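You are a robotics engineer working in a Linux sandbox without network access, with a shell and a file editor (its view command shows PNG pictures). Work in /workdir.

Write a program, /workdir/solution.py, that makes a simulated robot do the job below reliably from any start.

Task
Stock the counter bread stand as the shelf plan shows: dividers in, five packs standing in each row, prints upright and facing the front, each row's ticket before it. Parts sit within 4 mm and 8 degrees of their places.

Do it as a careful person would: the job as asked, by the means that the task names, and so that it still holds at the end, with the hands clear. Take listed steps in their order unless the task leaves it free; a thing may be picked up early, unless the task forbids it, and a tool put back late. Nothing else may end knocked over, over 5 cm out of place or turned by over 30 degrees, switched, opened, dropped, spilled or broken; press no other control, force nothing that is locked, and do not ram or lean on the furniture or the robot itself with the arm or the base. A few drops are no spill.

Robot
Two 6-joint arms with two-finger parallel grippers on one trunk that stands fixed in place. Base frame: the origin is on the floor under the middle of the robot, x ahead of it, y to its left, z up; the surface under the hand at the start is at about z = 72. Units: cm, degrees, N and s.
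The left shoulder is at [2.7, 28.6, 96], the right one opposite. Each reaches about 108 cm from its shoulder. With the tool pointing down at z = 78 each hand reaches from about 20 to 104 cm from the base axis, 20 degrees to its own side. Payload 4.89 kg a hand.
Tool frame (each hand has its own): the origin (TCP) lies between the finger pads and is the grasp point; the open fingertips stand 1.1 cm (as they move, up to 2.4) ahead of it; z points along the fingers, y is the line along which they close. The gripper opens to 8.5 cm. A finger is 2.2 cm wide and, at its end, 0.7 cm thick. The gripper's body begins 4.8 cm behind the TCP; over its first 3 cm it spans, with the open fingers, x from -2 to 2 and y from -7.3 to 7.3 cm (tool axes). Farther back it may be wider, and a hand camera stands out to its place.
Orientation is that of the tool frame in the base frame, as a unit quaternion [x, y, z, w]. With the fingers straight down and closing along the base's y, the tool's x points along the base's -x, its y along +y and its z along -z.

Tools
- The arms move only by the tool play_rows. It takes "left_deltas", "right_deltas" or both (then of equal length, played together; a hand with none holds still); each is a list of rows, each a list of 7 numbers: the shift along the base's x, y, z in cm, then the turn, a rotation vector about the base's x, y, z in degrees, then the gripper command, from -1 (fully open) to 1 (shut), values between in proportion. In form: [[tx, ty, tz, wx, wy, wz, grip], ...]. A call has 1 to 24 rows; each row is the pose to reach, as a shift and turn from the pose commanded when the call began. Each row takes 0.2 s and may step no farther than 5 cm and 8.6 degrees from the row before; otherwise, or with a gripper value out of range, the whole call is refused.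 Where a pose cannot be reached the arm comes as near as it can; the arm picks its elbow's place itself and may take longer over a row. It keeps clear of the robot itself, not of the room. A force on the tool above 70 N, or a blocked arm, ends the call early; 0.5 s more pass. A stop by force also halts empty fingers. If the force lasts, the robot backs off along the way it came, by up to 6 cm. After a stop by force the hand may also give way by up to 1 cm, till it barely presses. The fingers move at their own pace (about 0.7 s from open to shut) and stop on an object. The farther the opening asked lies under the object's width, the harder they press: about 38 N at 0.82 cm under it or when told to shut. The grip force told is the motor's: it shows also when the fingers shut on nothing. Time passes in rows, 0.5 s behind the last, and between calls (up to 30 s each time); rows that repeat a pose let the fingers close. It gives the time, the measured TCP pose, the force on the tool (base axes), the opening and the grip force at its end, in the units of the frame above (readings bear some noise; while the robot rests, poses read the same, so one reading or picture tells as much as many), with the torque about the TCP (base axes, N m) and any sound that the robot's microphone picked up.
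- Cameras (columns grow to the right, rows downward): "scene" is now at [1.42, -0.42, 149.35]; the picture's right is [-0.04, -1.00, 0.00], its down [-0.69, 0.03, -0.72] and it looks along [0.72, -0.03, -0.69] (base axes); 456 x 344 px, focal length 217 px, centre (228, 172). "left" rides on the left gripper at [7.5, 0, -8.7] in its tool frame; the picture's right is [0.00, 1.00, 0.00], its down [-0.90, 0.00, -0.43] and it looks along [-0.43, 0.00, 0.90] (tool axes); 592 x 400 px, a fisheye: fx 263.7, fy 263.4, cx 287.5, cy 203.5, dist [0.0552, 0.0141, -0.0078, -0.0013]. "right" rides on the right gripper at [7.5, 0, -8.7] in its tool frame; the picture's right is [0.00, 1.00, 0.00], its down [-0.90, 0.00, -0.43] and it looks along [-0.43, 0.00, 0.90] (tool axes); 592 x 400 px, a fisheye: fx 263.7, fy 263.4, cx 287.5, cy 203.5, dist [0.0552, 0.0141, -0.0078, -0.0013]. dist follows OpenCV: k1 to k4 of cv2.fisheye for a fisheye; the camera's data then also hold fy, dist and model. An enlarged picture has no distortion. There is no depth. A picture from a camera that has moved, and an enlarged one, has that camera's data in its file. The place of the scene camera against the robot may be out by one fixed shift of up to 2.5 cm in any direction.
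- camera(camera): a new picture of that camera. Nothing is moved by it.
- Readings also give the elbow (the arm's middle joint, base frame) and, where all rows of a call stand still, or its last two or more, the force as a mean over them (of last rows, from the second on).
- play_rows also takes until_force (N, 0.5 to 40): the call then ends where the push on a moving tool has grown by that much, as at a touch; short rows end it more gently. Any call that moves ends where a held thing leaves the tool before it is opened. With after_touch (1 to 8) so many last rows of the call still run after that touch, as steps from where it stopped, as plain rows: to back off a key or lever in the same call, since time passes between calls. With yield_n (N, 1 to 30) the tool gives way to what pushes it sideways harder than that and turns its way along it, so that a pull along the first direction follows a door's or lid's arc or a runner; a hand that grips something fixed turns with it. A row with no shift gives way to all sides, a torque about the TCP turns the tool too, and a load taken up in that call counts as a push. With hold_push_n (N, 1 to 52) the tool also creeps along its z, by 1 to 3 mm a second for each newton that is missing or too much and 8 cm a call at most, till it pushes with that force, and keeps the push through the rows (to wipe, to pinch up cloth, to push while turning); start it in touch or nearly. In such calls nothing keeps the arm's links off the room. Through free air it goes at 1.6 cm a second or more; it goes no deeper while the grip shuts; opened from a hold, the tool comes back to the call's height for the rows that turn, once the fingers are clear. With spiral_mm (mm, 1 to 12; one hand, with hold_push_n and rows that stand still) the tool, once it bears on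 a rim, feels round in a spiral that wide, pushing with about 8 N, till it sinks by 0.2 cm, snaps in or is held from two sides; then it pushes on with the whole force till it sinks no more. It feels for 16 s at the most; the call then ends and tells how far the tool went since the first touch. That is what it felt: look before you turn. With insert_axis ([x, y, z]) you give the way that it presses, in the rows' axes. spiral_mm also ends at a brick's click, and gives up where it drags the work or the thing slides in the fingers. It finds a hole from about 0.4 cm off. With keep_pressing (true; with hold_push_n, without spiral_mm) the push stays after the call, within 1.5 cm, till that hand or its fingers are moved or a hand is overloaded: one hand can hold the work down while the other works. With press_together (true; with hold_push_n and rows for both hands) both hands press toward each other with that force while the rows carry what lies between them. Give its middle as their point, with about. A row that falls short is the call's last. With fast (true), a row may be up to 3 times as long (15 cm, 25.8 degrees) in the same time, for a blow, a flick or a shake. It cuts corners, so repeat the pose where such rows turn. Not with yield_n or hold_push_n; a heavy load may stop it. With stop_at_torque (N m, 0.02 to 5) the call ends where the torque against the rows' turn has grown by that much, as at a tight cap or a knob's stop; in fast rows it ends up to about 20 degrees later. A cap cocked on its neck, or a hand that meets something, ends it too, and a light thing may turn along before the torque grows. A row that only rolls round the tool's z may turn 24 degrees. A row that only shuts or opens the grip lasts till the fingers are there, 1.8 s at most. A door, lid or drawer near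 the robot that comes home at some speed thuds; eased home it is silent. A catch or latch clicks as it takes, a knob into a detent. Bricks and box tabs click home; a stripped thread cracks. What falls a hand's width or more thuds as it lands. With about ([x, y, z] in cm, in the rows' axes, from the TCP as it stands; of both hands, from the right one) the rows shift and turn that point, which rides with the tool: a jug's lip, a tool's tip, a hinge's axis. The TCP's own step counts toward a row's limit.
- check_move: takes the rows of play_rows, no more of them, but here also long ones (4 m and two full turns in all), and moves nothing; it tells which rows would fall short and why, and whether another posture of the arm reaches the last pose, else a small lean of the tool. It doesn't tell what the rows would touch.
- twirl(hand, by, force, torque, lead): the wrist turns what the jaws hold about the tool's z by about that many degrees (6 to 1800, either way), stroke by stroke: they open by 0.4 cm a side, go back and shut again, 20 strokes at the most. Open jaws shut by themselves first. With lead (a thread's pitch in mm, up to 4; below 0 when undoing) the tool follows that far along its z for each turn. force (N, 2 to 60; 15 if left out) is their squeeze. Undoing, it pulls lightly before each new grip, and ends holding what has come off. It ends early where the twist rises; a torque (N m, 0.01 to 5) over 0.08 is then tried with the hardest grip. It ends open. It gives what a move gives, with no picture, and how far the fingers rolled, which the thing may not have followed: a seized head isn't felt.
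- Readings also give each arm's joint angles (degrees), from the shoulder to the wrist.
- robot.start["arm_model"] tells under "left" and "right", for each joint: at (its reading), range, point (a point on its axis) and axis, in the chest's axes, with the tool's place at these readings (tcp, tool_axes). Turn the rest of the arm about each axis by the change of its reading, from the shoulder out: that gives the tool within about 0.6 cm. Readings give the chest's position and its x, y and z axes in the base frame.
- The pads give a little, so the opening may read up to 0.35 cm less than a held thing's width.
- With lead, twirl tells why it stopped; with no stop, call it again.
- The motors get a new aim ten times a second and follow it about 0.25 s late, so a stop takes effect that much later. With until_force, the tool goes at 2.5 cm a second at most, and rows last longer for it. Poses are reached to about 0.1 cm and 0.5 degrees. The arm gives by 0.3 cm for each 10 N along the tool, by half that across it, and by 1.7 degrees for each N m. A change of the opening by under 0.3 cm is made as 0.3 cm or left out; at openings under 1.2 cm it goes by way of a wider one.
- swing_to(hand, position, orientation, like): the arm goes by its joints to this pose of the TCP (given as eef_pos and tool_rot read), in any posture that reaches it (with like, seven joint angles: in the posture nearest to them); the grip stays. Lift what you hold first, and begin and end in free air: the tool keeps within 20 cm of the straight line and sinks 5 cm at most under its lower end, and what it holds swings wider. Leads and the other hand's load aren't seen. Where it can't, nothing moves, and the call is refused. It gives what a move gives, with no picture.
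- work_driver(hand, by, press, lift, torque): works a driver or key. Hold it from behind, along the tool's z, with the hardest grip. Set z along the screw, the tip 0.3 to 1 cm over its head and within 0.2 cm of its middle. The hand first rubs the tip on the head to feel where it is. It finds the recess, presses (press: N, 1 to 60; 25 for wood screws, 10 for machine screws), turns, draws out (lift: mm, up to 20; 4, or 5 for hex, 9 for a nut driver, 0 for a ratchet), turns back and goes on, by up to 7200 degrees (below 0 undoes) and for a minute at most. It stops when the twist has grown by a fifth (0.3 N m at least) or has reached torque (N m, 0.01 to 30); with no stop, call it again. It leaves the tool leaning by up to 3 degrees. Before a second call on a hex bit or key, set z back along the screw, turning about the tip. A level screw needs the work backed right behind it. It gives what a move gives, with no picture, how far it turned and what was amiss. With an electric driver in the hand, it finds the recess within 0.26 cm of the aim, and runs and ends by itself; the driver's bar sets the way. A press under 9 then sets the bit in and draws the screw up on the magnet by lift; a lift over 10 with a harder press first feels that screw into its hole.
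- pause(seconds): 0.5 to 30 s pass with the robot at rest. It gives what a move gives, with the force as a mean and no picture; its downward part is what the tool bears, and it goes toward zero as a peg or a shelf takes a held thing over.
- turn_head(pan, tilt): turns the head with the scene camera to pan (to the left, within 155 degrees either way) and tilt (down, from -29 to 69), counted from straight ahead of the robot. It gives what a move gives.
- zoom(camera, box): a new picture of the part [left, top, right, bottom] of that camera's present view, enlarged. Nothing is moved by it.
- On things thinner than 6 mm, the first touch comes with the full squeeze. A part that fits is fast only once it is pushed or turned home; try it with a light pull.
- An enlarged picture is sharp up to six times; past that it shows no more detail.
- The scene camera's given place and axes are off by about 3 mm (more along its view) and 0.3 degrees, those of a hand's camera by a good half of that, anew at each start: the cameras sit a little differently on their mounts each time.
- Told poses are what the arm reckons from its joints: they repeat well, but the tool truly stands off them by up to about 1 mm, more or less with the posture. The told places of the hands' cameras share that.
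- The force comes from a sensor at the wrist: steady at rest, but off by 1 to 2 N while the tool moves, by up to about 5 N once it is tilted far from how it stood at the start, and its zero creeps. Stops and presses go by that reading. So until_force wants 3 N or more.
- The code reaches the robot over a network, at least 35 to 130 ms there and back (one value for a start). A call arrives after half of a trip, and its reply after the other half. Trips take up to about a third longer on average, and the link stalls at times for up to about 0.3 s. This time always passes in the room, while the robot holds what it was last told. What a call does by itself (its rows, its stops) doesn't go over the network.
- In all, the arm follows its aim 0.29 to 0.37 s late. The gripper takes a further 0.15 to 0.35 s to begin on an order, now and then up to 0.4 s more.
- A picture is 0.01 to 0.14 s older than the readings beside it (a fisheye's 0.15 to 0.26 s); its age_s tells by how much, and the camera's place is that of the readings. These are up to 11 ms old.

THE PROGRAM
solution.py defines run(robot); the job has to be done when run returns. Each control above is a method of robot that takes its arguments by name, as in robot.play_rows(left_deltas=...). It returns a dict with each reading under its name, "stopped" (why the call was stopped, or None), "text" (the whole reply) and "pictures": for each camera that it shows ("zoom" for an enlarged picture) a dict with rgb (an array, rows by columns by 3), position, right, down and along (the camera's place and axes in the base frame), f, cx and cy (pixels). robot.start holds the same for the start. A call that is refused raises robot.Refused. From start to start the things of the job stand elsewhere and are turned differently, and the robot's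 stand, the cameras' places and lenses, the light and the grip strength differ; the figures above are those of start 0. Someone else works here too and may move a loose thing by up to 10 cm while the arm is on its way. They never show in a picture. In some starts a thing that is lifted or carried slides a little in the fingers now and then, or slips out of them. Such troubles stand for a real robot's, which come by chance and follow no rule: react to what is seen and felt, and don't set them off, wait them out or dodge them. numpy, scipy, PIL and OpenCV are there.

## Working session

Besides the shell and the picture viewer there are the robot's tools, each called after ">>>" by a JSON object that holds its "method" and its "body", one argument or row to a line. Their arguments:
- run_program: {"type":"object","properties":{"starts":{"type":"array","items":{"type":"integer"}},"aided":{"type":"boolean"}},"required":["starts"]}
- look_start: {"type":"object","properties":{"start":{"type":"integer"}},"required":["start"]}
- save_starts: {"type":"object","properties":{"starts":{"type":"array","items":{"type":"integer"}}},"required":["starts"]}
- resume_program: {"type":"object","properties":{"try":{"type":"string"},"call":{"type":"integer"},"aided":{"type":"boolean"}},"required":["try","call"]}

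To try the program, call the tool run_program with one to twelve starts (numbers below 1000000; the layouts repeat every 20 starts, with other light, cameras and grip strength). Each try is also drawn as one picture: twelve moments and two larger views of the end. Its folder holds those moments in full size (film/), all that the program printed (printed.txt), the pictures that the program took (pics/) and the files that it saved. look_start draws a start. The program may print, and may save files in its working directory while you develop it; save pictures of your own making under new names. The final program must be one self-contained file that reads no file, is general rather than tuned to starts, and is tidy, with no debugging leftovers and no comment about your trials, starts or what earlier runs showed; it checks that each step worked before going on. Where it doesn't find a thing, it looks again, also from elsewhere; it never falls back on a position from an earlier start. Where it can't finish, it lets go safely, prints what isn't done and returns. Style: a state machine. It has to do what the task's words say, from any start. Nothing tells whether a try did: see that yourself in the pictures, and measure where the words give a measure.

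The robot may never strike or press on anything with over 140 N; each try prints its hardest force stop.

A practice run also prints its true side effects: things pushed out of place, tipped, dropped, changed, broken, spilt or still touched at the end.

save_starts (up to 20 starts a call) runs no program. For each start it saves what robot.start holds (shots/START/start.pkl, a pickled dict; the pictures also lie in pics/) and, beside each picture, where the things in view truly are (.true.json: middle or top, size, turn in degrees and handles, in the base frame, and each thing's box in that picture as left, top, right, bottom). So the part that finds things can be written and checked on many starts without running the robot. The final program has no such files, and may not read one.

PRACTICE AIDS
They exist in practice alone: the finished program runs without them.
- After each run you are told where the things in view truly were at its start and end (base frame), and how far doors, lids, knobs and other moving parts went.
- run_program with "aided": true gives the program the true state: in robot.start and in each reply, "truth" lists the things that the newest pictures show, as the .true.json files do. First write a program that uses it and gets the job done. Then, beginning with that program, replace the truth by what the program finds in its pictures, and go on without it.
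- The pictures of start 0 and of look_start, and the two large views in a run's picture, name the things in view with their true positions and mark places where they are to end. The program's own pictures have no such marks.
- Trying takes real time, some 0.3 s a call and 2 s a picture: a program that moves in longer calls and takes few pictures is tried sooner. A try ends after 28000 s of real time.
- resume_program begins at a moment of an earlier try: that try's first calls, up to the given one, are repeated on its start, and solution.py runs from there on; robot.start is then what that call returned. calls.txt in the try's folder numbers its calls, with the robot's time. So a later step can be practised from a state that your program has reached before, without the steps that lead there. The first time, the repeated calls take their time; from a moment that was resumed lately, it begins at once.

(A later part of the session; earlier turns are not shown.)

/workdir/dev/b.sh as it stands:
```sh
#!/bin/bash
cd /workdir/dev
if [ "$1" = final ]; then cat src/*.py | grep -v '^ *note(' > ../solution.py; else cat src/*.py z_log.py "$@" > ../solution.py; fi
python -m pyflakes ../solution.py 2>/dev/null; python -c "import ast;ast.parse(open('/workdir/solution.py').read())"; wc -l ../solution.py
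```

```bash
cd /workdir/dev; sed -n 1,360p src/g_job.py
```

```text
# ---------------------------------------------------------------- what is known of the counter

# seat: the part's pose in the stand's axes.
Task = collections.namedtuple("Task", "part seat")
# A part's way in one grip. in_the_air: seat is then a pose in the base frame; aside, touches: see Planner.first_leg.
Leg = collections.namedtuple("Leg", "cost hand grip seat in_the_air aside touches", defaults=[False, 0.0, 0])

COUNTER = np.array([(x, y, TABLE_Z + z) for x, z in ((EDGE_X, 0), (118, 28)) for y in (-72, 66)])
SWEEP = [np.array([x, y * way, TABLE_Z + 3]) for x, way in ((65, 1), (90, -1)) for y in (-50, -25, 0, 25, 50)]
MEETINGS = [shift(68, 0, TABLE_Z + 30) @ turn(z=yaw) @ turn(x=roll)
            for yaw in range(0, 360, 15) for roll in (0, -20, 20, -45, 45)]


class GiveUp(Exception):
    pass


class Counter:
    """The stand with the parts that are in it, and the shelf plan behind it."""

    def __init__(self):
        self.stand = self.plan = self.order = None
        self.placed = []

    def stand_sightings(self, view):
        guesses = headed_all_ways(view.spots("slate", TABLE_Z + 3, 25), shift(z=-3), 15)
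        fits = search([STAND], view, guesses, 15, [3, 3, 1.5, 0, 0, 8])
        return [shift(z=TABLE_Z - pose[2, 3]) @ pose for pose in distinct(fits, 0.55, 10)]

    def read_plan(self, view):
        """Finds the card, and reads the rows' colours off it from left to right."""
        label = shift(z=-4.3) @ PLAN_LEAN @ shift(y=-PLAN_COLUMNS[1])
        guesses = [shift(*spot) @ turn(z=angle) @ label
                   for spot in view.spots("yellow", TABLE_Z + 4.4, 8) for angle in range(-45, 46, 15)]
        for card in distinct(search(PLAN, view, guesses, 6, [3, 3, 0.3, 0, 0, 10]), 0.65, 0)[:1]:
            stripes = [apply(card, [(0, y + 1.1, z) for z in range(9, 24)]) for y in PLAN_COLUMNS]
            order = [max(COLOURS, key=lambda colour: view.painted(colour, stripe)) for stripe in stripes]
            if len(set(order)) == 3:
                self.plan, self.order = card, order
        return self.plan is not None

    def plan_boxes(self):
        return [] if self.plan is None else [(self.plan, *PLAN_BOX)]

    def part_boxes(self, margin=0.0, but=None):
        return [task.part.box(self.stand @ task.seat, margin) for task in self.placed if task is not but]

    def stand_boxes(self):
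        return [(self.stand, *box) for box in STAND_BOXES]

    def obstacles(self):
        return [*self.plan_boxes(), *self.stand_boxes(), *self.part_boxes()]

    def in_stand(self, pose):
        return count_inside(pose[:3, 3], [(self.stand, (-14, -19, 0), (13, 19, 14))]) > 0

    def over(self, part, seat, offset):
        """A part's pose this far, in the stand's axes, off where it is set down in a seat."""
        seat = part.as_set_down(seat)
        place = shift(*seat[:3, 3])
        return self.stand @ place @ offset @ inverse(place) @ seat

    def way_in(self, part, seat):
        """The poses that a hand has to allow for when it brings a part into a seat."""
        offsets = [shift(z=1.5) @ part.entry, *(offset for offset, _ in part.way_down)]
        leant = [offset @ turn(y=-part.play_in_hand[4]) for offset in offsets]
        return [self.over(part, seat, offset) for offset in (np.eye(4), *offsets, *leant)]

    def fit_stand(self, view, guess, spread, screens=()):
        """Fits the stand's outline together with the slots, or the dividers in them."""
        dividers = [task for task in self.placed if isinstance(task.part, Divider)]
        shapes = [STAND, *(Shape("white edge", [apply(seat, part.shapes[0].faces[0])]) for part, seat in dividers)]
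        hidden = [*screens, *((guess, *box) for box in SIDE_BOXES * (len(dividers) == 2)),
                  *(task.part.box(guess @ task.seat, (0.3, 0, 0)) for task in self.placed[2:])]
        return fit(shapes + [SLOTS] * (len(dividers) < 2), [view], guess, spread, hidden)

    def shows_seated(self, task, views):
        part, seat = task.part, self.stand @ task.seat
        found = fit(part.shapes, views, seat, part.play_in_seat, self.stand_boxes() + self.part_boxes(-0.3, task))
        return found.share > part.least_share / 2 and part.is_in(seat, found.pose)

    def tasks(self):
        """The job in the plan's order. The middle row comes last, so that packs can change hands in it."""
        divider, packs = Divider(), [Pack(colour) for colour in self.order]
        return ([Task(divider, shift(1.9, y, 4.9)) for y in SLOT_Y]
                + [Task(packs[row], shift(8.78 - 3.65 * place, ROW_Y[row], 5.7) @ turn(y=15))
                   for row in (0, 2, 1) for place in range(5)]
                + [Task(Ticket(colour), shift(-12.25, y, 3.0)) for colour, y in zip(self.order, ROW_Y)])

    def stops(self, part):
        """Free seats where a part can be left for another hand or grip."""
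        def count(y):
            return sum(isinstance(task.part, type(part)) and abs(task.seat[1, 3] - y) < 3 for task in self.placed)

        if isinstance(part, Pack):
            return [shift(-6.5, y, 5.7) for y in ROW_Y if count(y) < 4]
        if isinstance(part, Ticket):
            return [shift(-12.25, y, 3.0) @ turn(z=yaw) for y in ROW_Y if not count(y) for yaw in (0, 180)]
        return []


def raised(tool, distance):
    """The tool drawn upward in the plane of its pads."""
    return shift(*(distance * frame(UP, tool[:3, 1])[:3, 0])) @ tool


def cheapest(legs):
    return min([Leg(np.inf, None, None, None), *legs], key=lambda leg: leg.cost)


class Planner:
    """Finds the easiest way to bring a part to its seat: straight, by way of a stop, or from hand to hand."""

    def __init__(self, counter, hands, task):
        part = self.part = task.part
        self.hands, self.obstacles = hands, counter.obstacles()

        def legs_into(seat):
            return [Leg(cost, *hold, seat) for hold, cost in self.holds(counter.way_in(part, seat), part.grips).items()]

        straight = [leg for symmetry in part.symmetries for leg in legs_into(task.seat @ symmetry)]
        self.legs = list(straight)
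        for legs in map(legs_into, counter.stops(part)):
            onward = self.joined({(leg.hand, leg.grip): leg.cost for leg in legs}, straight)
            self.legs += [leg._replace(cost=leg.cost + 3 + onward.cost) for leg in legs]

    def holds(self, poses, grips, clearance=3.5):
        """What it costs to hold the part in all these poses, for each hand and grip that can."""
        costs = {}
        for grip in grips:
            tools, corners = [pose @ grip.pose for pose in poses], gripper_corners(grip.width + self.part.let_go)
            corners, slant = np.array([apply(tool, corners) for tool in tools]), angle_between(tools[0][:3, 2], -UP)
            if slant > 60 or corners[..., 2].min() < TABLE_Z + clearance or count_inside(corners, self.obstacles):
                continue
            for hand in self.hands:
                spare = hand.arm.spare(shift(z=max(TRAVEL_Z - tools[0][2, 3], 8)) @ tools[0], *tools)
                if spare > 0.4:
                    across = abs(tools[0][1, 3] - hand.arm.base[1])
                    costs[hand, grip] = grip.cost / 2 + slant / 30 + max(0.0, 1 - spare / 2) + across / 100
        return costs

    @staticmethod
    def joined(holds, legs):
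        """The cheapest of the legs that begin with one of the holds."""
        return cheapest(leg._replace(cost=leg.cost + holds.get((leg.hand, leg.grip), np.inf)) for leg in legs)

    def first_leg(self, source, crowd, failures):
        """The leg that takes the part up, if possible by a grip that hasn't failed yet.

        A stray part has a crowd of points round it. To touch fewer, the open fingers may come down a little aside."""
        part, pose = self.part, self.part.as_gripped(source)
        grips, clearance = (part.grips, 3.5) if crowd is None else (part.grips + part.edge_grips, 0.6)
        legs = []
        for (hand, grip), cost in self.holds([pose], grips, clearance).items():
            onward = [self.offer(hand, grip)] if grip in part.edge_grips else self.legs
            leg, tool = self.joined({(hand, grip): cost + 2 * failures[grip]}, onward), pose @ grip.pose
            if crowd is None:
                legs.append(leg)
                continue
            pinched = count_inside(crowd, gripper_boxes(tool, grip.width))
            for aside in np.array([0, -0.5, 0.5]) * (grip.ajar - grip.width - 0.5 * (not grip.soft)):
                touches = (pinched + 2 * count_inside(crowd, hand_boxes(tool @ shift(y=aside), grip.ajar))) / 3
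                legs.append(leg._replace(cost=leg.cost + touches / 6 + abs(aside), aside=aside, touches=touches))
        return cheapest(legs)

    def way_out(self, source, crowd):
        """The hand that drags a stray part into the open, its pose with the fingertips in the part, and the shift."""
        part, ways = self.part, [(np.inf, None, None, None)]
        margin, top = 1.0 * (part.half > part.half.min()), part.body(source)[:, 2].max() - source[2, 3]
        for angle in range(0, 360, 30):
            spot = shift(*source[:3, 3]) @ turn(z=angle) @ shift(x=-part.half[2] / 2)
            holds = {hold: cost + count_inside(crowd, gripper_boxes(shift(z=top) @ spot @ hold[1].pose, 0.0)) / 6
                     for hold, cost in self.holds([shift(z=top) @ spot], FINGERTIPS, 0.6).items()}
            bumps = 0
            for distance in (3, 6, 9, 12) if holds else ():
                way, (hand, grip) = shift(*(distance * spot[:3, 0])), min(holds, key=holds.get)
                moved = part.as_gripped(way @ source)
                bumps += count_inside(crowd, [part.box(moved)]) / 30
                cramped = count_inside(crowd, [part.box(moved, margin), part.box(moved, 3 * margin)]) / 60
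                cramped += 8 * (not self.holds([moved], part.edge_grips, 0.6)) + max(EDGE_X + 7 - moved[0, 3], 0)
                ways.append((holds[hand, grip] + distance + bumps + cramped, hand, spot @ grip.pose, way))
        return min(ways, key=lambda way: way[0])[1:]

    def offer(self, hand, grip):
        """The leg that ends with the part held out to the other hand."""
        inward, grips = (1, -1.2 * np.sign(hand.arm.base[1]), -0.1), self.grips_beside(grip)
        offers = [Leg(8 + angle_between((pose @ grip.pose)[:3, 2], inward) / 12, hand, grip, pose, True)
                  for pose in MEETINGS]
        return cheapest(leg._replace(cost=leg.cost + self.take_over(leg, grips).cost)
                        for leg in offers if leg.cost < 11.5 and hand.arm.spare(leg.seat @ grip.pose) > 2)

    def grips_beside(self, first):
        """The grips by which a second hand can take the part without touching the first."""
        body = np.concatenate([filled(pose, np.subtract(low, 0.35), np.add(high, 0.35))
                               for pose, low, high in hand_boxes(first.pose, first.width)])
        return [grip for grip in self.part.grips if not count_inside(body, hand_boxes(grip.pose, grip.ajar))]

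    def take_over(self, offer, grips):
        """The leg by which the other hand takes what is held out."""
        return self.joined(self.holds([offer.seat], grips), [leg for leg in self.legs if leg.hand is not offer.hand])


# ---------------------------------------------------------------- the state machine

class Job:
    """Each state is a method that does one step, checks it and returns the next state."""

    VISITS = 20

    def __init__(self, robot):
        self.link = Link(robot)
        self.hands = [Hand(self.link, side) for side in ("left", "right")]
        self.cameras = {hand: HandCamera(hand) for hand in self.hands}
        self.scene = SceneCamera(self.link)
        self.counter = Counter()
        self.todo, self.undone = [], []
        self.visits, self.failures = collections.Counter(), collections.Counter()   # of states, of grips; per task
        self.overview = None                          # the newest view of the whole counter
        self.loose = collections.defaultdict(list)    # the poses of the parts to take, the next one first
        self.last_seen = []                           # spots at which to look first
        self.seen = None                              # the pose of a part that was set down or traced
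        self.crowd = None                             # boxes of the things round it, if it was traced
        self.hand, self.leg = self.hands[0], None     # the hand over the counter, and what is planned for the part
        self.held = self.taken_at = None              # the part's pose in the tool's axes; the tool's when taking it up
        self.probe = np.eye(4)                        # a shift of the seat, found by touch or by trial

    def run(self):
        state = self.prepare
        while state:
            self.visits[state] += 1
            try:
                if self.visits[state] > self.VISITS:
                    raise GiveUp(f"the step '{state.__name__}' does not succeed")
                state = state()
            except (GiveUp, self.link.robot.Refused) as reason:
                print(f"Trouble: {reason}.")
                state = None if state in (self.give_up, self.inspect) else self.give_up
        undone = [task.part.name for task in self.undone + self.todo] if self.counter.order else ["the whole job"]
        print(f"Not done: {', '.join(undone)}." if undone else "The stand is stocked.")

    # -- helpers

    @property
    def task(self):
        return self.todo[0]

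    @property
    def part(self):
        return self.task.part

    def begin_task(self):
        self.visits.clear()
        self.failures.clear()
        self.crowd, self.last_seen = None, []

    def planner(self):
        return Planner(self.counter, self.hands, self.task)

    def use(self, hand):
        """Only one hand works over the counter at a time."""
        if hand is not self.hand:
            self.hand.park()
            self.hand = hand
        return hand

    def look(self, box=None):
        return self.cameras[self.hand].look(box)

    def views_of(self, spots, distance, glance=13, yaw=0):
        """One view after the other of the spots, each from the free hand on its side."""
        free = [hand for hand in self.hands if self.held is None or hand is not self.leg.hand]
        for index, spot in enumerate(spots):
            if any(np.linalg.norm(spot - other) < 5 for other in spots[:index]):
                continue
            for hand in sorted(free, key=lambda hand: abs(hand.arm.base[1] - spot[1]) - 20 * (hand is self.hand)):
                pose = hand.viewpoint(spot, distance, glance, yaw)
                if pose is not None and not self.use(hand).travel(pose, FULL_OPENING):
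                    yield self.look()
                    break

    def look_over_counter(self):
        self.hand.park()
        self.overview = self.scene.look(COUNTER, self.counter.plan_boxes())
        return self.overview

    def loose_parts(self, view, expected=None):
        """The parts of the present kind that are not in their seats. A file of packs goes on beyond the view."""
        view.screens += self.counter.part_boxes(0.2)
        poses = [pose for pose in self.part.sightings(view, expected)
                 if not count_inside(pose[:3, 3], self.counter.part_boxes(0.3) + self.counter.plan_boxes())]
        while isinstance(self.part, Pack) and 0 < len(poses) < sum(task.part is self.part for task in self.todo):
            poses.append(levelled(poses[-1]) @ shift(x=CARTON_PITCH) @ turn(y=15))
        return poses

    def traced(self, spots):
        """Looks from three sides at one spot after the other, till the part shows there in whatever posture."""
        part, counter = self.part, self.counter
        for spot in spots if part.skin else []:
            views = [view for yaw in (-100, 0, 100) for view in self.views_of([spot], 28, max(part.glance, 25), yaw)]
            if len(views) < 2:
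                continue
            known = [(other.skin, counter.stand @ seat) for other, seat in counter.placed if other.skin]
            found = locate(part.skin, views, strewn(spot, 12), known + [(part.skin, pose) for pose in self.loose[part]])
            note("part", part.name, found.share, found.pose)
            if found.share > part.least_evidence:
                self.seen, self.last_seen = part.right_way_up(found.pose, views), [found.pose[:3, 3]]
                self.crowd = self.crowd_round(self.seen, views)
                return True
        return False

    def crowd_round(self, pose, views):
        """Points in the things that stand round a part."""
        bodies = [kind.body(other) for kind in dict.fromkeys(task.part for task in self.todo)
                  for other in self.loose[kind] or kind.sightings(views[1]) if apart(other, pose)[0] > 3]
        fixed = [filled(*box) for box in self.counter.obstacles()]
        points = np.concatenate([woodwork(views, pose[:3, 3]), *bodies, *fixed])
        beyond = np.abs(apply(inverse(pose), points)) - self.part.half
        return points[(beyond.max(1) > 0) & (beyond.max(1) < 15)]

    def holding(self):
        return self.leg.hand.holds(self.leg.grip)

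    def seize(self, leg, pose):
        """Goes down over a part and closes the fingers on it. If they don't hold it, they come up again."""
        hand, grip = leg.hand, leg.grip
        pose = pose @ shift(*(leg.aside * grip.pose[:3, 1]))
        tool = pose @ grip.pose
        short = np.inf if hand.go(raised(tool, 4.5), 1.5) else hand.feel(tool, 0.15)
        if short < 0.9:
            if short:
                short += 0.15
                hand.go(raised(tool, short))
            hand.close(grip)
            note("seize", short, hand.opening, hand.squeeze, hand.force)
            if hand.holds(grip):
                self.leg, self.held = leg, inverse(raised(tool, short)) @ pose
                return True
            hand.grip(grip.ajar)
        hand.go(raised(tool, 8), 2)
        self.failures[grip] += 1
        return False

    def measure_stand(self, view, screens=(), guess=None):
        """Tells what share of the stand the view shows where it was, or near a guess; a good fit updates its pose."""
        guess = self.counter.stand if guess is None else guess
        found = self.counter.fit_stand(view, guess, [0.3, 0.3, 0.04, 0, 0, 0.6], screens)
        note("stand", found.share, found.pose)
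        if found.share > 0.6:
            self.counter.stand = shift(z=TABLE_Z - found.pose[2, 3]) @ found.pose
        return found.share

    def measure_part(self, place, view=None):
        """Measures the part's pose near a place in the stand; False if it doesn't show there."""
        part, counter, view = self.part, self.counter, view or self.look()
        self.measure_stand(view, [part.box(counter.stand @ place, (1, 0, 0))])
        found = fit(part.shapes, [view], counter.stand @ place, part.play_in_seat, counter.stand_boxes())
        note("part", part.name, found.share, found.pose)
        self.seen, self.crowd, self.last_seen = found.pose, None, [found.pose[:3, 3]]
        return found.share > part.least_share
```

```bash
cd /workdir/dev; sed -n 361,700p src/g_job.py; cat z_log.py
```

```text
    def tool_for(self, offset):
        """The tool's pose that has the held part this far off its seat, in the stand's axes."""
        return self.counter.over(self.part, self.leg.seat, self.probe @ offset) @ inverse(self.held)

    def lookout(self):
        """Beside the seat and over everything, with the camera between the slots or straight over a divider."""
        stand, over = self.counter.stand, self.tool_for(shift(z=14.4 - self.leg.seat[2, 3]))
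        camera = inverse(stand) @ over @ CAMERA_ON_TOOL
        for y in [0] if isinstance(self.part, Divider) else sorted(SLOT_Y, key=lambda y: abs(y - camera[1, 3])):
            pose = shift(*((y - camera[1, 3]) * stand[:3, 1])) @ over
            if abs(y + 25 * camera[1, 2]) < 18 and self.hand.arm.spare(pose) > 0.5 and self.hand.passes(pose):
                return pose
        return over

    def height_over(self, offset):
        return (self.hand.pose - self.tool_for(offset))[2, 3]

    # -- states

    def prepare(self):
        for hand in self.hands:
            self.cameras[hand].calibrate()
            hand.park()
        return self.survey

    def survey(self):
        """Finds the stand where it was, with the scene camera or with a hand's, and measures it from close by."""
        counter, overview = self.counter, self.look_over_counter()
        sightings = map(counter.stand_sightings, itertools.chain([overview], self.views_of(SWEEP[:5], 45)))
        former = [] if counter.stand is None else [counter.stand]
        for rough in itertools.chain(former, itertools.chain.from_iterable(sightings)):
            for view in self.views_of([rough[:3, 3]], 36):
                nearer = fit([STAND], [view], slide(STAND, view, rough, 14).pose, [2, 2, 0.1, 0, 0, 3],
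                             reaches=(24, 12, 6, 3)).pose
                if any(self.measure_stand(view, guess=guess) > 0.6 for guess in (*former, nearer)):
                    self.scene.calibrate(overview, counter.stand)
                    return self.choose if counter.order else self.read_plan
        raise GiveUp("the stand is not to be found")

    def read_plan(self):
        counter = self.counter
        views = itertools.chain([self.overview], self.views_of([spot + (10, 0, 8) for spot in SWEEP[5:]], 45, 60))
        if not any(map(counter.read_plan, views)):
            raise GiveUp("the shelf plan is not to be found")
        for hand in self.hands:
            hand.tall_things = counter.plan_boxes()
        self.todo = counter.tasks()
        self.begin_task()
        return self.true_up

    def true_up(self):
        for hand in sorted(self.hands, key=lambda hand: hand is not self.hand):
            self.cameras[self.use(hand)].true_up(self.counter.stand)
        return self.choose

    def choose(self):
        if not self.todo:
            return self.inspect
        if self.held is not None:
            return self.carry
        return self.approach if self.loose[self.part] else self.find

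    def find(self):
        """Has a hand look where the part was last, where the scene camera gives a clue, and at last all over."""
        again, self.crowd = self.visits[self.find] > 1, None
        if again:
            self.look_over_counter()
        self.overview.screens = self.counter.plan_boxes() + self.counter.part_boxes(0.5)
        spots = self.last_seen + self.part.clues(self.overview)
        for group in (spots, SWEEP) if again else (spots,):
            for view in self.views_of(group, 27, self.part.glance):
                self.loose[self.part] = self.loose_parts(view)
                if self.loose[self.part]:
                    return self.approach
            if again and self.traced(group):
                return self.judge
        if again:
            raise GiveUp(f"a {self.part.name} is not to be found")
        return self.find

    def approach(self):
        """Picks a hand and a grip, and hovers over the part.

        One that has fallen into a tight spot is dragged out; one that can't be had waits till its fellows are gone."""
        poses, failures = self.loose[self.part], sum(self.failures.values())
        self.leg = self.planner().first_leg(poses[0], self.crowd, self.failures)
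        fallen = self.crowd is not None and self.leg.grip not in self.part.grips
        if fallen and self.visits[self.drag] < failures + 3 * (self.leg.cost == np.inf or self.leg.touches > 4):
            return self.drag
        if len(poses) > 1 and (self.leg.cost == np.inf or failures > 2) and not self.counter.in_stand(poses[0]):
            poses.pop(0)
            self.failures.clear()
            self.crowd = None
            return self.approach
        if self.leg.cost == np.inf:
            raise GiveUp(f"no hand can bring the {self.part.name} to its place")
        note("leg", self.leg.hand.side, (self.part.grips + self.part.edge_grips).index(self.leg.grip), self.leg.cost, self.leg.aside, self.leg.touches, len(poses))
        hover = raised(self.part.as_gripped(poses[0]) @ self.leg.grip.pose, 8)
        if self.use(self.leg.hand).travel(hover, self.leg.grip.ajar):
            self.failures[self.leg.grip] += 1
            return self.approach
        return self.aim if self.crowd is None else self.grasp

    def drag(self):
        """Rests the shut fingers lightly on a fallen part, and draws it along."""
        hand, tool, way = self.planner().way_out(self.loose[self.part][0], self.crowd)
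        if hand is None or self.use(hand).travel(raised(tool, 10), 0.0):
            return self.approach
        self.last_seen = [(way @ self.loose[self.part].pop(0))[:3, 3]]
        hand.go(raised(tool, 4.5), 1.5)
        hand.feel(raised(tool, -1), 0.1)
        note("drag", self.leg.cost, self.leg.touches, way[:2, 3], (hand.pose - tool)[2, 3])
        hand.play([hand.pose] * 4 + hand.line(hand.pose, way @ hand.pose, 0.2), hold_push_n=3)
        note("dragged", hand.force, (hand.pose - tool)[:3, 3])
        hand.go(raised(hand.pose, 8), 1.5)
        return self.trace

    def aim(self):
        """Looks again, and goes on only if the part is right under the fingers."""
        (source, *others), view = self.loose[self.part], self.look()
        if self.counter.in_stand(source):
            found = fit(self.part.shapes, [view], source, self.part.play_in_seat)
            seen = [found.pose, *others] if found.share > 0.4 else []
        else:
            seen = self.loose_parts(view, source)
        self.loose[self.part], self.last_seen = seen, [source[:3, 3]]
        if not seen:
            return self.trace
        note("part", self.part.name, 1, seen[0])
        return self.grasp if near(levelled(seen[0]), levelled(source), 1.5, 6) else self.approach

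    def grasp(self):
        source = self.loose[self.part].pop(0)
        self.last_seen = [source[:3, 3]]
        if not self.seize(self.leg, self.part.as_gripped(source)):
            return self.trace
        self.taken_at = self.hand.pose
        return self.carry

    def carry(self):
        hand, leg = self.use(self.leg.hand), self.leg
        hand.go(shift(z=3) @ hand.pose, 1)
        stopped = self.holding() and hand.travel(leg.seat @ inverse(self.held) if leg.in_the_air else self.lookout())
        if not self.holding():
            return self.lost
        if stopped:
            return self.carry
        return self.check_offer if leg.in_the_air else self.align

    def check_offer(self):
        """The other hand looks at what is held out; if it is held otherwise than thought, it is held out anew."""
        giver = self.leg
        self.hand = next(hand for hand in self.hands if hand is not giver.hand)
        patience = self.visits[self.check_offer]
        if self.traced([giver.seat[:3, 3]]) and not near(self.seen, giver.seat, 0.6 + patience / 5, 10 + 5 * patience):
            held = inverse(giver.hand.pose) @ self.seen
            leg = self.planner().offer(giver.hand, dataclasses.replace(giver.grip, pose=inverse(held)))
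            if leg.cost == np.inf:
                raise GiveUp(f"the {self.part.name} cannot change hands")
            self.leg, self.held = leg, held
            return self.carry
        return self.take_over if self.holding() else self.lost

    def take_over(self):
        giver, planner = self.leg, self.planner()
        taker = planner.take_over(giver, planner.grips_beside(giver.grip))
        if taker.hand.travel(raised(giver.seat @ taker.grip.pose, 8), taker.grip.ajar):
            return self.check_offer
        if not self.seize(taker, giver.seat):
            return self.check_offer
        giver.hand.grip(giver.grip.ajar)
        giver.hand.go(giver.hand.pose @ shift(z=-10), 1)
        giver.hand.park()
        return self.carry

    def align(self):
        """Measures the stand, and the part in the fingers, in one picture."""
        view, tool = self.look(WIDEST if isinstance(self.part, Divider) else WIDE), self.hand.pose
        if self.measure_stand(view, [self.part.box(tool @ self.held, 0.4)]) < 0.45 and not self.visits[self.survey]:
            return self.survey
        found = self.part.fit_in_hand(view, tool @ self.held)
        note("part", self.part.name, found.share, found.pose)
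        if found.share > 0.3:
            self.held = inverse(tool) @ found.pose
        return self.enter

    def enter(self):
        """Brings the part to just over its seat."""
        hand, part = self.hand, self.part
        self.probe = part.probes[self.visits[self.back_out] % len(part.probes)]
        entry = self.tool_for(part.entry)
        if hand.follow([(shift(z=max(self.height_over(part.entry), 0)) @ entry, 2), (entry, 1.5)]):
            return self.back_out
        return self.perch if isinstance(part, Divider) else self.insert

    def perch(self):
        """Stands a divider in its slots with its nose on the front wall, and grips it anew in case it has slid.

        If the slots then press it sideways, the hand is off their middle."""
        hand, perch = self.hand, self.part.perch
        hand.go(self.tool_for(shift(z=1) @ perch), 0.4, until_force=5)
        short = hand.feel(self.tool_for(shift(z=-0.7) @ perch), 0.15)
        note("sag", self.height_over(perch), hand.force)
        if not 0 < short < 4.5:
            return self.back_out
        hand.grip(self.leg.grip.ajar)
        hand.go(self.tool_for(perch), 0.4, until_force=5)
        unloaded = hand.force
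        hand.close(self.leg.grip)
        self.probe = shift(y=GIVE * (hand.force - unloaded) @ self.counter.stand[:3, 1]) @ self.probe
        note("sides", self.probe[1, 3], 0)
        return self.feel_wall

    def feel_wall(self):
        """Lifts the divider a little and backs it up to the stand's back wall, till it gets no farther."""
        start, wall, beyond = (self.tool_for(nose_down(5, x, 5.0)) for x in (-0.7, 0, 1.3))
        if self.hand.go(start, 0.7):
            return self.back_out
        if self.hand.feel(beyond, 0.06) > 1.3:
            self.hand.feel(beyond, 0.06)
        felt = (self.hand.pose - wall)[:3, 3] @ self.counter.stand[:3, 0]
        note("wall", felt, self.hand.force)
        self.probe = shift(x=felt - 0.04) @ self.probe
        return self.insert if self.holding() else self.lost

    def insert(self):
        part = self.part
        self.hand.follow([(self.tool_for(pose), step) for pose, step in part.way_down], until_force=part.push)
        note("in", (self.hand.pose - self.tool_for(np.eye(4)))[:3, 3], self.hand.force)
        height = self.height_over(np.eye(4))
        if self.holding() and height < 0.6 + part.leeway * min(self.visits[self.back_out], 2):
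            return self.release
        return self.feel_slot if self.holding() and height < 1.6 and isinstance(part, Ticket) else self.back_out

    def feel_slot(self):
        """A ticket that stands on its holder's rim feels round for the slot."""
        self.hand.play([self.hand.pose] * 2, hold_push_n=6, spiral_mm=4, insert_axis=[0, 0, -1])
        off = (self.hand.pose - self.tool_for(np.eye(4)))[:3, 3] @ self.counter.stand[:3, :3]
        note("in", off, self.hand.force)
        self.probe = shift(*off[:2]) @ self.probe
        return self.release if self.holding() and off[2] < 0.45 else self.back_out

    def back_out(self):
        """The part has caught on something: it is lifted, and brought up again."""
        if not self.holding():
            return self.lost
        self.hand.go(shift(z=max(1 - self.height_over(self.part.entry), 0)) @ self.hand.pose, 1)
        return self.carry

    def release(self):
        hand, part = self.hand, self.part
        upright, self.held = self.tool_for(np.eye(4)), None
        hand.grip(self.leg.grip.width + part.let_go)
        hand.follow([(shift(z=lift) @ upright, step) for lift, step in ((1.7, 0.35), (3.8, 0.7), (9, 2))])
        return self.verify

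    def verify(self):
        """Looks at what was set down; at a ticket from the front, as only there it shows whether it is level."""
        part, stand = self.part, self.counter.stand
        place = part.as_set_down(self.leg.seat)
        spots = [apply(stand, place[:3, 3])] if isinstance(part, Ticket) else []
        view = next(self.views_of(spots, 27, part.glance, heading(stand)), None)
        return self.judge if self.measure_part(place, view) else self.trace

    def judge(self):
        """A part that is not in its seat is taken up again; a pack in its seat has to lean like its fellows."""
        if not self.part.is_in(self.counter.stand @ self.task.seat, self.seen):
            self.loose[self.part].insert(0, self.seen)
            return self.approach
        if isinstance(self.part, Pack) and not 9 < roll_and_lean(self.seen)[1] < 21.5 and self.visits[self.lean] < 3:
            return self.lean
        return self.tick_off

    def lean(self):
        """With the shut fingers, tips an upright pack back, or pushes in the foot of one that slouches."""
        hand, grip, stand = self.use(self.leg.hand), self.leg.grip, self.counter.stand
        middle = shift(*self.seen[:3, 3]) @ turn(z=heading(stand))

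        def at(x, z):
            return middle @ shift(x, 0, z) @ grip.pose

        if roll_and_lean(self.seen)[1] < 15:
            height, end = 1.5, 0.3 * self.visits[self.lean] - 1.75
        else:
            height, end = -0.5, (inverse(middle) @ stand @ self.task.seat)[0, 3] - 2.6
        hand.travel(at(-3.2, 8), 0.0)
        hand.go(at(-3.2, 3.5), 1)
        hand.follow([(at(-3.2, height), 0.5), (at(end, height), 0.25)], until_force=4)
        hand.follow([(at(end - 0.4, height + 0.5), 0.5), (at(end + 1.4, 9), 2)])
        hand.grip(grip.ajar)
        return self.judge if self.measure_part(self.task.seat) else self.trace

    def tick_off(self):
        self.counter.placed.append(self.todo.pop(0))
        self.begin_task()
        return self.choose

    def lost(self):
        """The part has left the fingers."""
        self.held, self.last_seen = None, [np.append(self.leg.hand.pose[:2, 3], TABLE_Z + 3)]
        self.use(self.leg.hand)
        return self.trace

    def trace(self):
        """Looks for the part in any posture near where it was last."""
        return self.judge if self.traced(self.last_seen) else self.find

    def give_up(self):
        """Puts back what is held, and goes on without this kind of part if the rest can do without it."""
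        if self.held is not None:
            hand = self.use(self.leg.hand)
            hand.travel(shift(z=8) @ self.taken_at)
            hand.go(self.taken_at, 0.4, until_force=4)
            hand.grip(self.leg.grip.ajar)
            self.held = None
        dropped = [task for task in self.todo if task.part is self.part or isinstance(self.part, Divider)]
        self.undone += dropped
        self.todo = self.todo[len(dropped):]
        self.begin_task()
        return self.choose

    def inspect(self):
        """Takes a last look, in case a pack was disturbed after it had been placed."""
        counter = self.counter
        packs = [task for task in counter.placed if isinstance(task.part, Pack)]
        if packs:
            spots = [apply(counter.stand, (-3, y, 5)) for y in SLOT_Y]
            views = list(self.views_of(spots, 27, 25, heading(counter.stand)))
            if views:
                self.measure_stand(views[-1])
                self.undone += [task for task in packs if not counter.shows_seated(task, views)]
        self.hand.park()


def run(robot):
    Job(robot).run()


# ======== DEV LOGGER
import pickle,time,traceback
_EV=[];_OUT=[None];_J=[None];_TR=[None]
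np.set_printoptions(suppress=True,precision=2,linewidth=200)
_N={'divider':'divider','green pack':'soft roll pack','blue pack':'milk roll pack','pink pack':'bean roll pack','green ticket':'soft roll ticket','blue ticket':'milk roll ticket','pink ticket':'bean roll ticket'}
def _truth(name):
    o=[]
    for t in _TR[0] or []:
        if name in t['name']:
            P=shift(*t['centre'])@turn(z=t['yaw']+90)
            if 'stand' in t['name']: P[2,3]=72
            o.append((P,t))
    return o
def _w(*a):
    if _OUT[0] is None: _OUT[0]=open('res.txt','w')
    print(*[round(float(x),2) if isinstance(x,(float,np.floating)) else x for x in a],file=_OUT[0],flush=True)
def note(tag,*a):
    _EV.append(('note',tag,a))
    if tag=='stand':
        T=_truth('stand');P=a[1];_w('   stand',a[0],untwist(inverse(T[0][0])@P)[[0,1,2,5]] if T else (P[:3,3],round(heading(P),1)))
    elif tag=='part':
        P=a[2];T=sorted(_truth(_N[a[0]]),key=lambda t:apart(t[0],P)[0]);S=_J[0].counter.stand;r=untwist(inverse(levelled(P))@P)[3:5]
        e=''
        if T and apart(T[0][0],P)[0]<3: e='err %s dyaw %.1f truetilt %s'%(levelled(P)[:3,:3].T@(P-T[0][0])[:3,3],(heading(P)-heading(T[0][0])+90)%180-90,T[0][1]['tilt'])
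        _w('   part',a[0],float(a[1]),'at',(inverse(S)@P)[:3,3],'roll,lean',r.round(1),'yaw %.1f'%heading(inverse(S)@P),e)
    elif tag in('in','sag'): _w('  ',tag,*a,_near())
    else: _w('  ',tag,*a)
def _near():
    J=_J[0];T=sorted(_truth(_N[J.part.name]),key=lambda t:apart(t[0],J.hand.pose)[0]);S=_truth('stand')
    if not T or not S: return ''
    S=shift(*S[0][0][:3,3])@turn(z=heading(J.counter.stand));P,t=T[0]
    return 'TRUE %s y%d t%d h%s'%((inverse(S)@P)[:3,3],heading(inverse(S)@P),t['tilt'],t['foot_top_z'])
class _Proxy:
    def __init__(s,r): s.r=r;s.start=r.start;s.Refused=r.Refused;s.n=0;_TR[0]=r.start.get('truth')
    def __getattr__(s,name):
        def f(**k):
            r=getattr(s.r,name)(**k);s.n+=1
            if r.get('truth'): _TR[0]=r['truth']
            _EV.append(('call',s.n,name,{a:b for a,b in r.items() if a not in('pictures','text')},[a for a in k]))
            if r.get('stopped'): _w('   STOP call',s.n,r['stopped'][:60],*[(r[h+'_eef_pos'],r[h+'_wrist_force']) for h in('left','right') if h+'_deltas' in k],_near() if 'left the tool' in r['stopped'] else '')
            if 'thud' in r['text']: _w('   THUD call',s.n)
            return r
        return f
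_vi=View.__init__
def _view(s,picture,white,correction,screens=()):
    _vi(s,picture,white,correction,screens)
    if not np.isscalar(white):
        _EV.append(('view',dict(picture,rgb=cv2.imencode('.jpg',picture['rgb'][:,:,::-1],[1,96,cv2.IMWRITE_JPEG_SAMPLING_FACTOR,cv2.IMWRITE_JPEG_SAMPLING_FACTOR_444])[1]),white,correction,list(screens),_TR[0],_J[0].hand.pose,_J[0].counter.stand,_J[0].state))
        _w('   view',sum(e[0]=='view' for e in _EV)-1)
def run(robot):
    View.__init__=_view
    p=_Proxy(robot);job=_J[0]=Job(p);t0=time.time();job.state=''
    import inspect
    src=inspect.getsource(Job) if False else None
    names=[n for n in vars(Job) if not n.startswith('_')];names=names[names.index('prepare'):]
    def wrap(n,f):
        def g(*a):
            job.state=n
            _w(n,job.part.name if job.todo else '',len(job.counter.placed),'call',p.n,'t',job.link.readings.get('time_s'),*a);_EV.append(('state',n));return f(*a)
        g.__name__=n;return g
    for n in names: setattr(job,n,wrap(n,getattr(job,n)))
    try: job.run()
    except Exception: _w(traceback.format_exc());print('CRASH')
    finally:
        try:
            if job.counter.stand is not None:
                v=job.scene.look(apply(job.counter.stand,[(x,y,z) for x in(-15,14) for y in(-20,20) for z in(0,10)]))
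                cv2.imwrite('end.png',np.clip(v.colour[:,:,::-1]*200,0,255).astype(np.uint8))
                if _TR[0]:
                    S=_truth('stand')[0][0]
                    for n in _N.values(): _w('END',n,*['(%.1f %.1f %.1f y%d t%d)'%(*(inverse(S)@P)[:3,3],heading(inverse(S)@P),t['tilt']) for P,t in _truth(n)])
        except Exception: _w(traceback.format_exc())
        _w('real',time.time()-t0);pickle.dump(_EV,open('log.pkl','wb'))
```

```bash
cd /workdir/dev; ./b.sh; cat h.py ed.py; cat t23.py t65.py t66.py
```

```text
1876 ../solution.py
# dev harness
import pickle,glob,time,sys,os
for _f in sorted(glob.glob('/workdir/dev/src/*.py')): exec(compile(open(_f).read(),_f,'exec'))
note=lambda *a:None
np.set_printoptions(suppress=True,linewidth=220,precision=2)
ST=(1,3,4,8,10,11)
def wp(picture):
    pixels = cv2.GaussianBlur(picture["rgb"], (0, 0), 2).reshape(-1, 3)
    low, high = np.percentile(pixels.min(1), [75, 95])
    return np.median(pixels[(pixels.min(1) >= low) & (pixels.min(1) <= high)], axis=0)
def load(s): return pickle.load(open(f'/workdir/runs/009_start{s}/log.pkl','rb'))
def truth(p,name):
    o=[]
    for t in p['truth']:
        if name in t['name']:
            P=shift(*t['centre'])@turn(z=t['yaw']+90)
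            if 'stand' in t['name']: P[2,3]=72
            if 'pack' in t['name']: P=P@turn(y=90-t['tilt'])
            o.append(P)
    return o
def overlay(view,items,scale=1,screens=(),reach=3):
    im=np.clip(view.colour*200,0,255).astype(np.uint8)[:,:,::-1].copy()
    im=cv2.resize(im,None,fx=scale,fy=scale,interpolation=cv2.INTER_CUBIC)
    Q=lambda q:tuple(np.round(16*((q+.5)*scale-.5)).astype(int).tolist())
    for shape,pose in items:
        a,b=shape.contour(apply(inverse(pose),view.eye))
        for u,v in zip(view.project(apply(pose,a)),view.project(apply(pose,b))): cv2.line(im,Q(u),Q(v),(0,0,255),1,cv2.LINE_AA,4)
        for e in Outline(shape,pose,view,reach,screens).edges: cv2.circle(im,Q(e),14,(0,255,255),-1,cv2.LINE_AA,4)
    return im
def mont(ims,cols,out='/tmp/m.png'):
    h=max(i.shape[0] for i in ims);w=max(i.shape[1] for i in ims);rows=(len(ims)+cols-1)//cols
    M=np.zeros((rows*h,cols*w,3),np.uint8)
    for k,i in enumerate(ims):
        if i.ndim==2: i=np.dstack([np.clip(i*255,0,255).astype(np.uint8)]*3)
        M[k//cols*h:k//cols*h+i.shape[0],k%cols*w:k%cols*w+i.shape[1]]=i
    cv2.imwrite(out,M)
def err(P,T): return untwist(inverse(levelled(T))@P@inverse(T)@levelled(T))
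def old(run):
    L=pickle.load(open(f'/workdir/runs/{run}/log.pkl','rb'))
    for p in L:
        if 'tcp' in p:
            T=shift(*p['tcp']);T[:3,:3]=Rotation.from_quat(p['q']).as_matrix();p['tool']=T
    return L
def resid(v,items,k=10,screens=(),reach=5):
    im=overlay(v,[])
    for sh,P in items:
        o=Outline(sh,P,v,reach,screens)
        for e,n,r in zip(o.edges,o.normals,o.misses(P)): cv2.line(im,tuple(e.round().astype(int).tolist()),tuple((e-k*r*n).round().astype(int).tolist()),(0,0,255) if r<0 else (0,255,0))
    return im
PADSCR=[(turn(z=a),(-3,4.85,-2.3),(3,9,0.85)) for a in (0,180)]
def padcal(L,idx,side):
    w=wp(L[idx[1]]);comp=dict(L[idx[0]]);comp['rgb']=np.max([L[i]['rgb'] for i in idx],0)
    v=View(comp,w,np.eye(4));m=twist(np.mean([untwist(inverse(L[i]['hands'][side][0])@View(L[i],w,np.eye(4)).pose) for i in idx],0));v.pose=m
    v.screens=[(turn(z=a),(-3,4.85,-5),(3,9,0.85)) for a in (0,180)]+[(np.eye(4),(-1.3,-9,-2.7),(0,9,-2.3))]
    f=fit([OPEN_PADS],[v],np.eye(4),[.2,.2,.2,.2,.2,.2],reaches=(16,8,5,3))
    return w,inverse(m)@inverse(f.pose)@m
def calviews(s):
    L=load(s);C={'left':padcal(L,(6,7,8),'left'),'right':padcal(L,(12,13,14),'right'),'scene':(wp(L[4]),np.eye(4))}
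    for p in L: p['view']=View(p,*C[p['cam']],gripper_boxes(*p['hands'][p['cam']]) if p['cam']!='scene' else ())
    return L
def modelfit(build,x0,sig,obs,rounds=4,reaches=(8,5,3)):
    """obs: (view, guess, spread, screens)"""
    x=np.array(x0,float);n=len(x)
    for rd in range(rounds):
        sh=build(x);D=[build(x+0.01*e) for e in np.eye(n)]
        A=np.diag(1/np.array(sig)**2);b=(x-x0)/np.array(sig)**2;out=[];rms=[]
        for v,G,sp,scr in obs:
            f=fit(sh,[v],G,sp,scr,reaches);out.append(f);J=[];R=[];piv=levelled(G);rest=inverse(piv)@G;off=untwist(inverse(piv)@f.pose@inverse(rest))
            for k,s in enumerate(sh):
                o=Outline(s,f.pose,v,4,scr)
                if not len(o.points): continue
                d=s.ends-s.starts;t=np.clip(((o.points[:,None]-s.starts)*d).sum(2)/((d*d).sum(1)+1e-12),0,1)
                e=np.linalg.norm(s.starts+t[...,None]*d-o.points[:,None],axis=2).argmin(1);t=t[np.arange(len(e)),e][:,None]
                r=o.misses(f.pose);cols=[(o.misses(piv@twist(off+0.01*a)@rest)-r)/.01 for a in np.eye(6)]
                for dd in D:
                    o.points=dd[k].starts[e]*(1-t)+dd[k].ends[e]*t;cols.append((o.misses(f.pose)-r)/.01)
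                J.append(np.column_stack(cols));R.append(r)
            if not J: continue
            J=np.vstack(J);R=np.concatenate(R);W=J.T/(1+R**2)/4;H=W@J;g=W@R;sp=np.maximum(sp,1e-3)
            H[:6,:6]+=np.diag(sp**-2.);g[:6]+=off/sp**2;K=H[6:,:6]@np.linalg.inv(H[:6,:6])
            A+=H[6:,6:]-K@H[:6,6:];b+=g[6:]-K@g[:6];rms.append(np.median(abs(R)))
        x-=np.linalg.solve(A,b);print(rd,x,'med',np.mean(rms).round(2),'share',np.mean([f.share for f in out]).round(2))
    print('sd',np.sqrt(np.diag(np.linalg.inv(A))))
    return x,out
def scenecal(L):
    T=truth(L[6],'stand')[0];S=fit([STAND,SLOTS],[L[i]['view'] for i in (6,7,8,12,13,14)],T,[.5,.5,0,0,0,1]).pose
    V=[L[i]['view'] for i in range(1,6)]
    f=fit([STAND],V,slide(STAND,V[0],S,4).pose,[1.5,1.5,1.5,0,0,.3],reaches=(16,10,5,3))
    for i in range(6): L[i]['view'].pose=S@inverse(f.pose)@L[i]['view'].pose
    return S,f
def mosaic(L):
    ref=L[4]['view'];v=View(L[4],np.ones(3),np.eye(4));v.pose=ref.pose;v.centre=ref.centre+[450,220];v.size=np.array([1400,620])
    g=np.stack(np.meshgrid(np.arange(1400),np.arange(620)),-1);v.colour=np.zeros((620,1400,3),np.float32)
    for i in (0,1,2,5,3,4):
        u=L[i]['view'];q=(g-v.centre)/v.focal*u.focal+u.centre;ok=np.all((q>1)&(q<u.size-2),-1);v.colour[ok]=sample(u.colour,q)[ok]
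    return v
class Run:
    def __init__(s,name):
        s.ev=pickle.load(open(glob.glob(f'/workdir/runs/{name}/log.pkl')[0],'rb'));s.v=[e for e in s.ev if e[0]=='view'];s.calls={e[1]:e[3] for e in s.ev if e[0]=='call'}
    def view(s,i):
        _,p,w,c,scr,tr,tool,stand,state=s.v[i];p=dict(p,rgb=cv2.imdecode(p['rgb'],1)[:,:,::-1])
        v=View(p,w,c,scr);v.truth={'truth':tr};v.tool=tool;v.stand=stand;v.state=state;return v
    def notes(s,i):
        k=[j for j,e in enumerate(s.ev) if e is s.v[i]][0];o=[]
        for e in s.ev[k+1:]:
            if e[0]=='view': break
            if e[0]=='note': o.append(e[1:])
        return o
NAMES={'green':'soft roll pack','blue':'milk roll pack','pink':'bean roll pack'}
def packviews():
    "(tag, view, colour, true loose packs)"
    for r in ('015_start12','015_start1','015_start8','013_start7'):
        R=Run(r);first=None;done=collections.Counter()
        for i,e in enumerate(R.v):
            n=[x[1] for k in (i,i+1) if k<len(R.v) for x in R.notes(k) if x[0]=='part']
            if e[8] in('find','approach') and e[1]['f']<500 and (n and 'pack' in n[0][0] or r=='015_start1' and 90<i<97):
                v=R.view(i);c=n[0][0].split()[0] if n else 'blue';T=[t for t in truth(v.truth,NAMES[c]) if t[2,3]<76.5]
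                if n and n[0][2][2,3]>76.5: continue
                if c=='pink':
                    if T: first=T[0]
                    if first is None: continue
                    T=[shift(*(5.17*k*levelled(first)[:3,0]))@first for k in range(5)];k=min(range(5),key=lambda k:apart(T[k],n[0][2])[0]);T=T[k:]
                if T: yield (r,i,e[8]),v,c,T
def sub(f,a,b):
    import glob
    f=glob.glob('/workdir/dev/src/'+f+'_*.py')[0] if len(f)==1 else f
    s=open(f).read();assert s.count(a)==1,(f,a,s.count(a));open(f,'w').write(s.replace(a,b))
def between(f,a,b,new):
    import glob
    s=open(glob.glob('/workdir/dev/src/'+f+'_*.py')[0]).read();i=s.index(a);j=s.index(b,i);sub(f,s[i:j],new)
# offline planning over all layouts
exec(open('/workdir/dev/h.py').read())
import json
class R0: pass
def plan_pose(s):
    f=f'/tmp/plan{s}.pkl'
    if os.path.exists(f): return pickle.load(open(f,'rb'))
    for d in sorted(glob.glob('/workdir/runs/0[1-9]*_start*/log.pkl'))[::-1]:
        if int(d.split('start')[1].split('/')[0])%20==s:
            try:
                for e in Run(d.split('/')[3]).v:
                    for b in e[4]:
                        if tuple(b[1])[1]<-20: pickle.dump(b[0],open(f,'wb'));return b[0]
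            except Exception: pass
def layout(s):
    r=R0();r.start=pickle.load(open(f'/workdir/shots/{s}/start.pkl','rb'));link=Link(r);H=[Hand(link,x) for x in('left','right')]
    T={}
    for c in ('scene','left','right'):
        for t in json.load(open(f'/workdir/shots/{s}/pics/000_{c}.true.json'))['things']: T[t['name'],tuple(t['centre'])]=t
    p={'truth':list(T.values())};C=Counter();C.stand=S=truth(p,'stand')[0];C.order=COLOURS;C.plan=plan_pose(s)
    if C.plan is None:
        q={10:(92.2,-15.2,-6),11:(97.2,3.3,2)}.get(s,(S[0,3]+21,S[1,3]+3,0));C.plan=shift(q[0],q[1],72.1)@turn(z=q[2])@PLAN_LEAN
    m=truth(p,'milk roll pack')[0];g=truth(p,'soft roll pack')[0];tk=truth(p,'soft roll ticket')[0]
    col=lambda m,y=0:[levelled(m)@shift(5.17*k,y)@turn(y=15) for k in range(5)]
    return C,H,truth(p,'divider')[:2]+col(g)+col(m,-12.5)+col(m)+[tk,tk@shift(y=15.2),tk@shift(y=7.6)]
if __name__=='__main__':
  rng=np.random.default_rng(int(os.environ.get('SEED',0)));J=float(os.environ.get('J',0))
  for s in map(int,sys.argv[1:] or range(20)):
    C,H,src=layout(s);o=[];t0=time.time()
    D=shift(*rng.uniform(-J,J,2));C.stand=D@C.stand;C.plan=D@C.plan
    for task,P in zip(C.tasks(),src):
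        w='';P=D@P
        for _ in range(3):
            leg=Planner(C,H,task).first_leg(P,[],collections.Counter())
            if not leg.hand: w+='XXX';break
            w+=leg.hand.side[0]+str([g is leg.grip for g in task.part.grips].index(True))
            if apart(leg.seat,task.seat)[0]<.1: break
            P=C.stand@leg.seat;w+='>'
        o.append(w);C.placed.append(task)
    print(s,*o,'%.1fs'%(time.time()-t0))
# pack roll in hand
exec(open('/workdir/dev/h.py').read())
import re
def cases(pats):
  for pat in pats:
    for d in sorted(glob.glob('/workdir/runs/%s*'%pat)):
        name=os.path.basename(d);R=Run(name);grip=None;k=-1;first=False
        for e in R.ev:
            if e[0]=='note' and e[1]=='leg': grip=e[2][1];first=True
            if e[0]=='view':
                k+=1
                if e[8]=='align':
                    n=[x[1] for x in R.notes(k) if x[0]=='part']
                    if n and 'pack' in n[0][0] and grip<18:
                        p=PK[n[0][0].split()[0]];v=R.view(k);yield name,k,p,v,v.tool@inverse(p.grips[grip].pose),first,grip
                    first=False
PK={c:Pack(c) for c in COLOURS}
if __name__=='__main__':
  A=[]
  for name,k,p,v,G,first,g in cases(sys.argv[1:]):
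    f0=p.fit_in_hand(v,G)
    F=[fit(p.shapes,[v],G@shift(z=.8)@turn(x=r)@shift(z=-.8),[.03,.3,.5,6,12,.5],reaches=(24,12,6,4),hinge=.8) for r in (0,-20,20)]
    b=best_first(F)[0];d=untwist(inverse(G@shift(z=.8))@b.pose@shift(z=.8));A.append([f0.share,b.share,*d])
    if f0.share<.45 or abs(d[3])>8 or not first: print(name[:3],name[-2:],k,p.colour[0],g,'' if first else 're','%.2f %.2f'%(f0.share,b.share),d.round(1)[1:5])
  A=np.array(A);print(len(A),np.median(A,0),np.median(abs(A-np.median(A,0)),0)*1.5)
exec(open('/workdir/dev/h.py').read())
for pat in sys.argv[1:]:
  for d in sorted(glob.glob('/workdir/runs/%s*'%pat)):
    name=os.path.basename(d);R=Run(name);I=[i for i,e in enumerate(R.v) if e[8]=='inspect' and e[1]['f']<500][-2:]
    if not I or name.endswith('57'): continue
    V=[R.view(i) for i in I];C=Counter();C.order=COLOURS;T=C.tasks();C.placed=T;C.stand=V[0].stand
    f=C.fit_stand(V[-1],C.stand,[0.3, 0.3, 0.04, 0, 0, 0.6])
    if f.share>.6: C.stand=f.pose
    A=[]
    for t in T[2:17]:
        f=fit(t.part.shapes,V,C.stand@t.seat,t.part.play_in_seat,C.stand_boxes()+C.part_boxes(-0.3,t));P=inverse(C.stand)@f.pose
        A.append([f.share,*(P-t.seat)[:2,3],roll_and_lean(P)[1],heading(P),(apply(P,(0,0,2.5))-apply(t.seat,(0,0,2.5)))[0]])
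    A=np.array(A);print(name[:3],name[-2:],'share',A[:,0].min().round(2),'dx',A[:,1].min().round(1),A[:,1].max().round(1),'dy',abs(A[:,2]).max().round(1),'yaw',abs(A[:,4]).max().round(),'top',A[:,5].min().round(1),A[:,5].max().round(1),'lean',A[:,3].round().astype(int))
```

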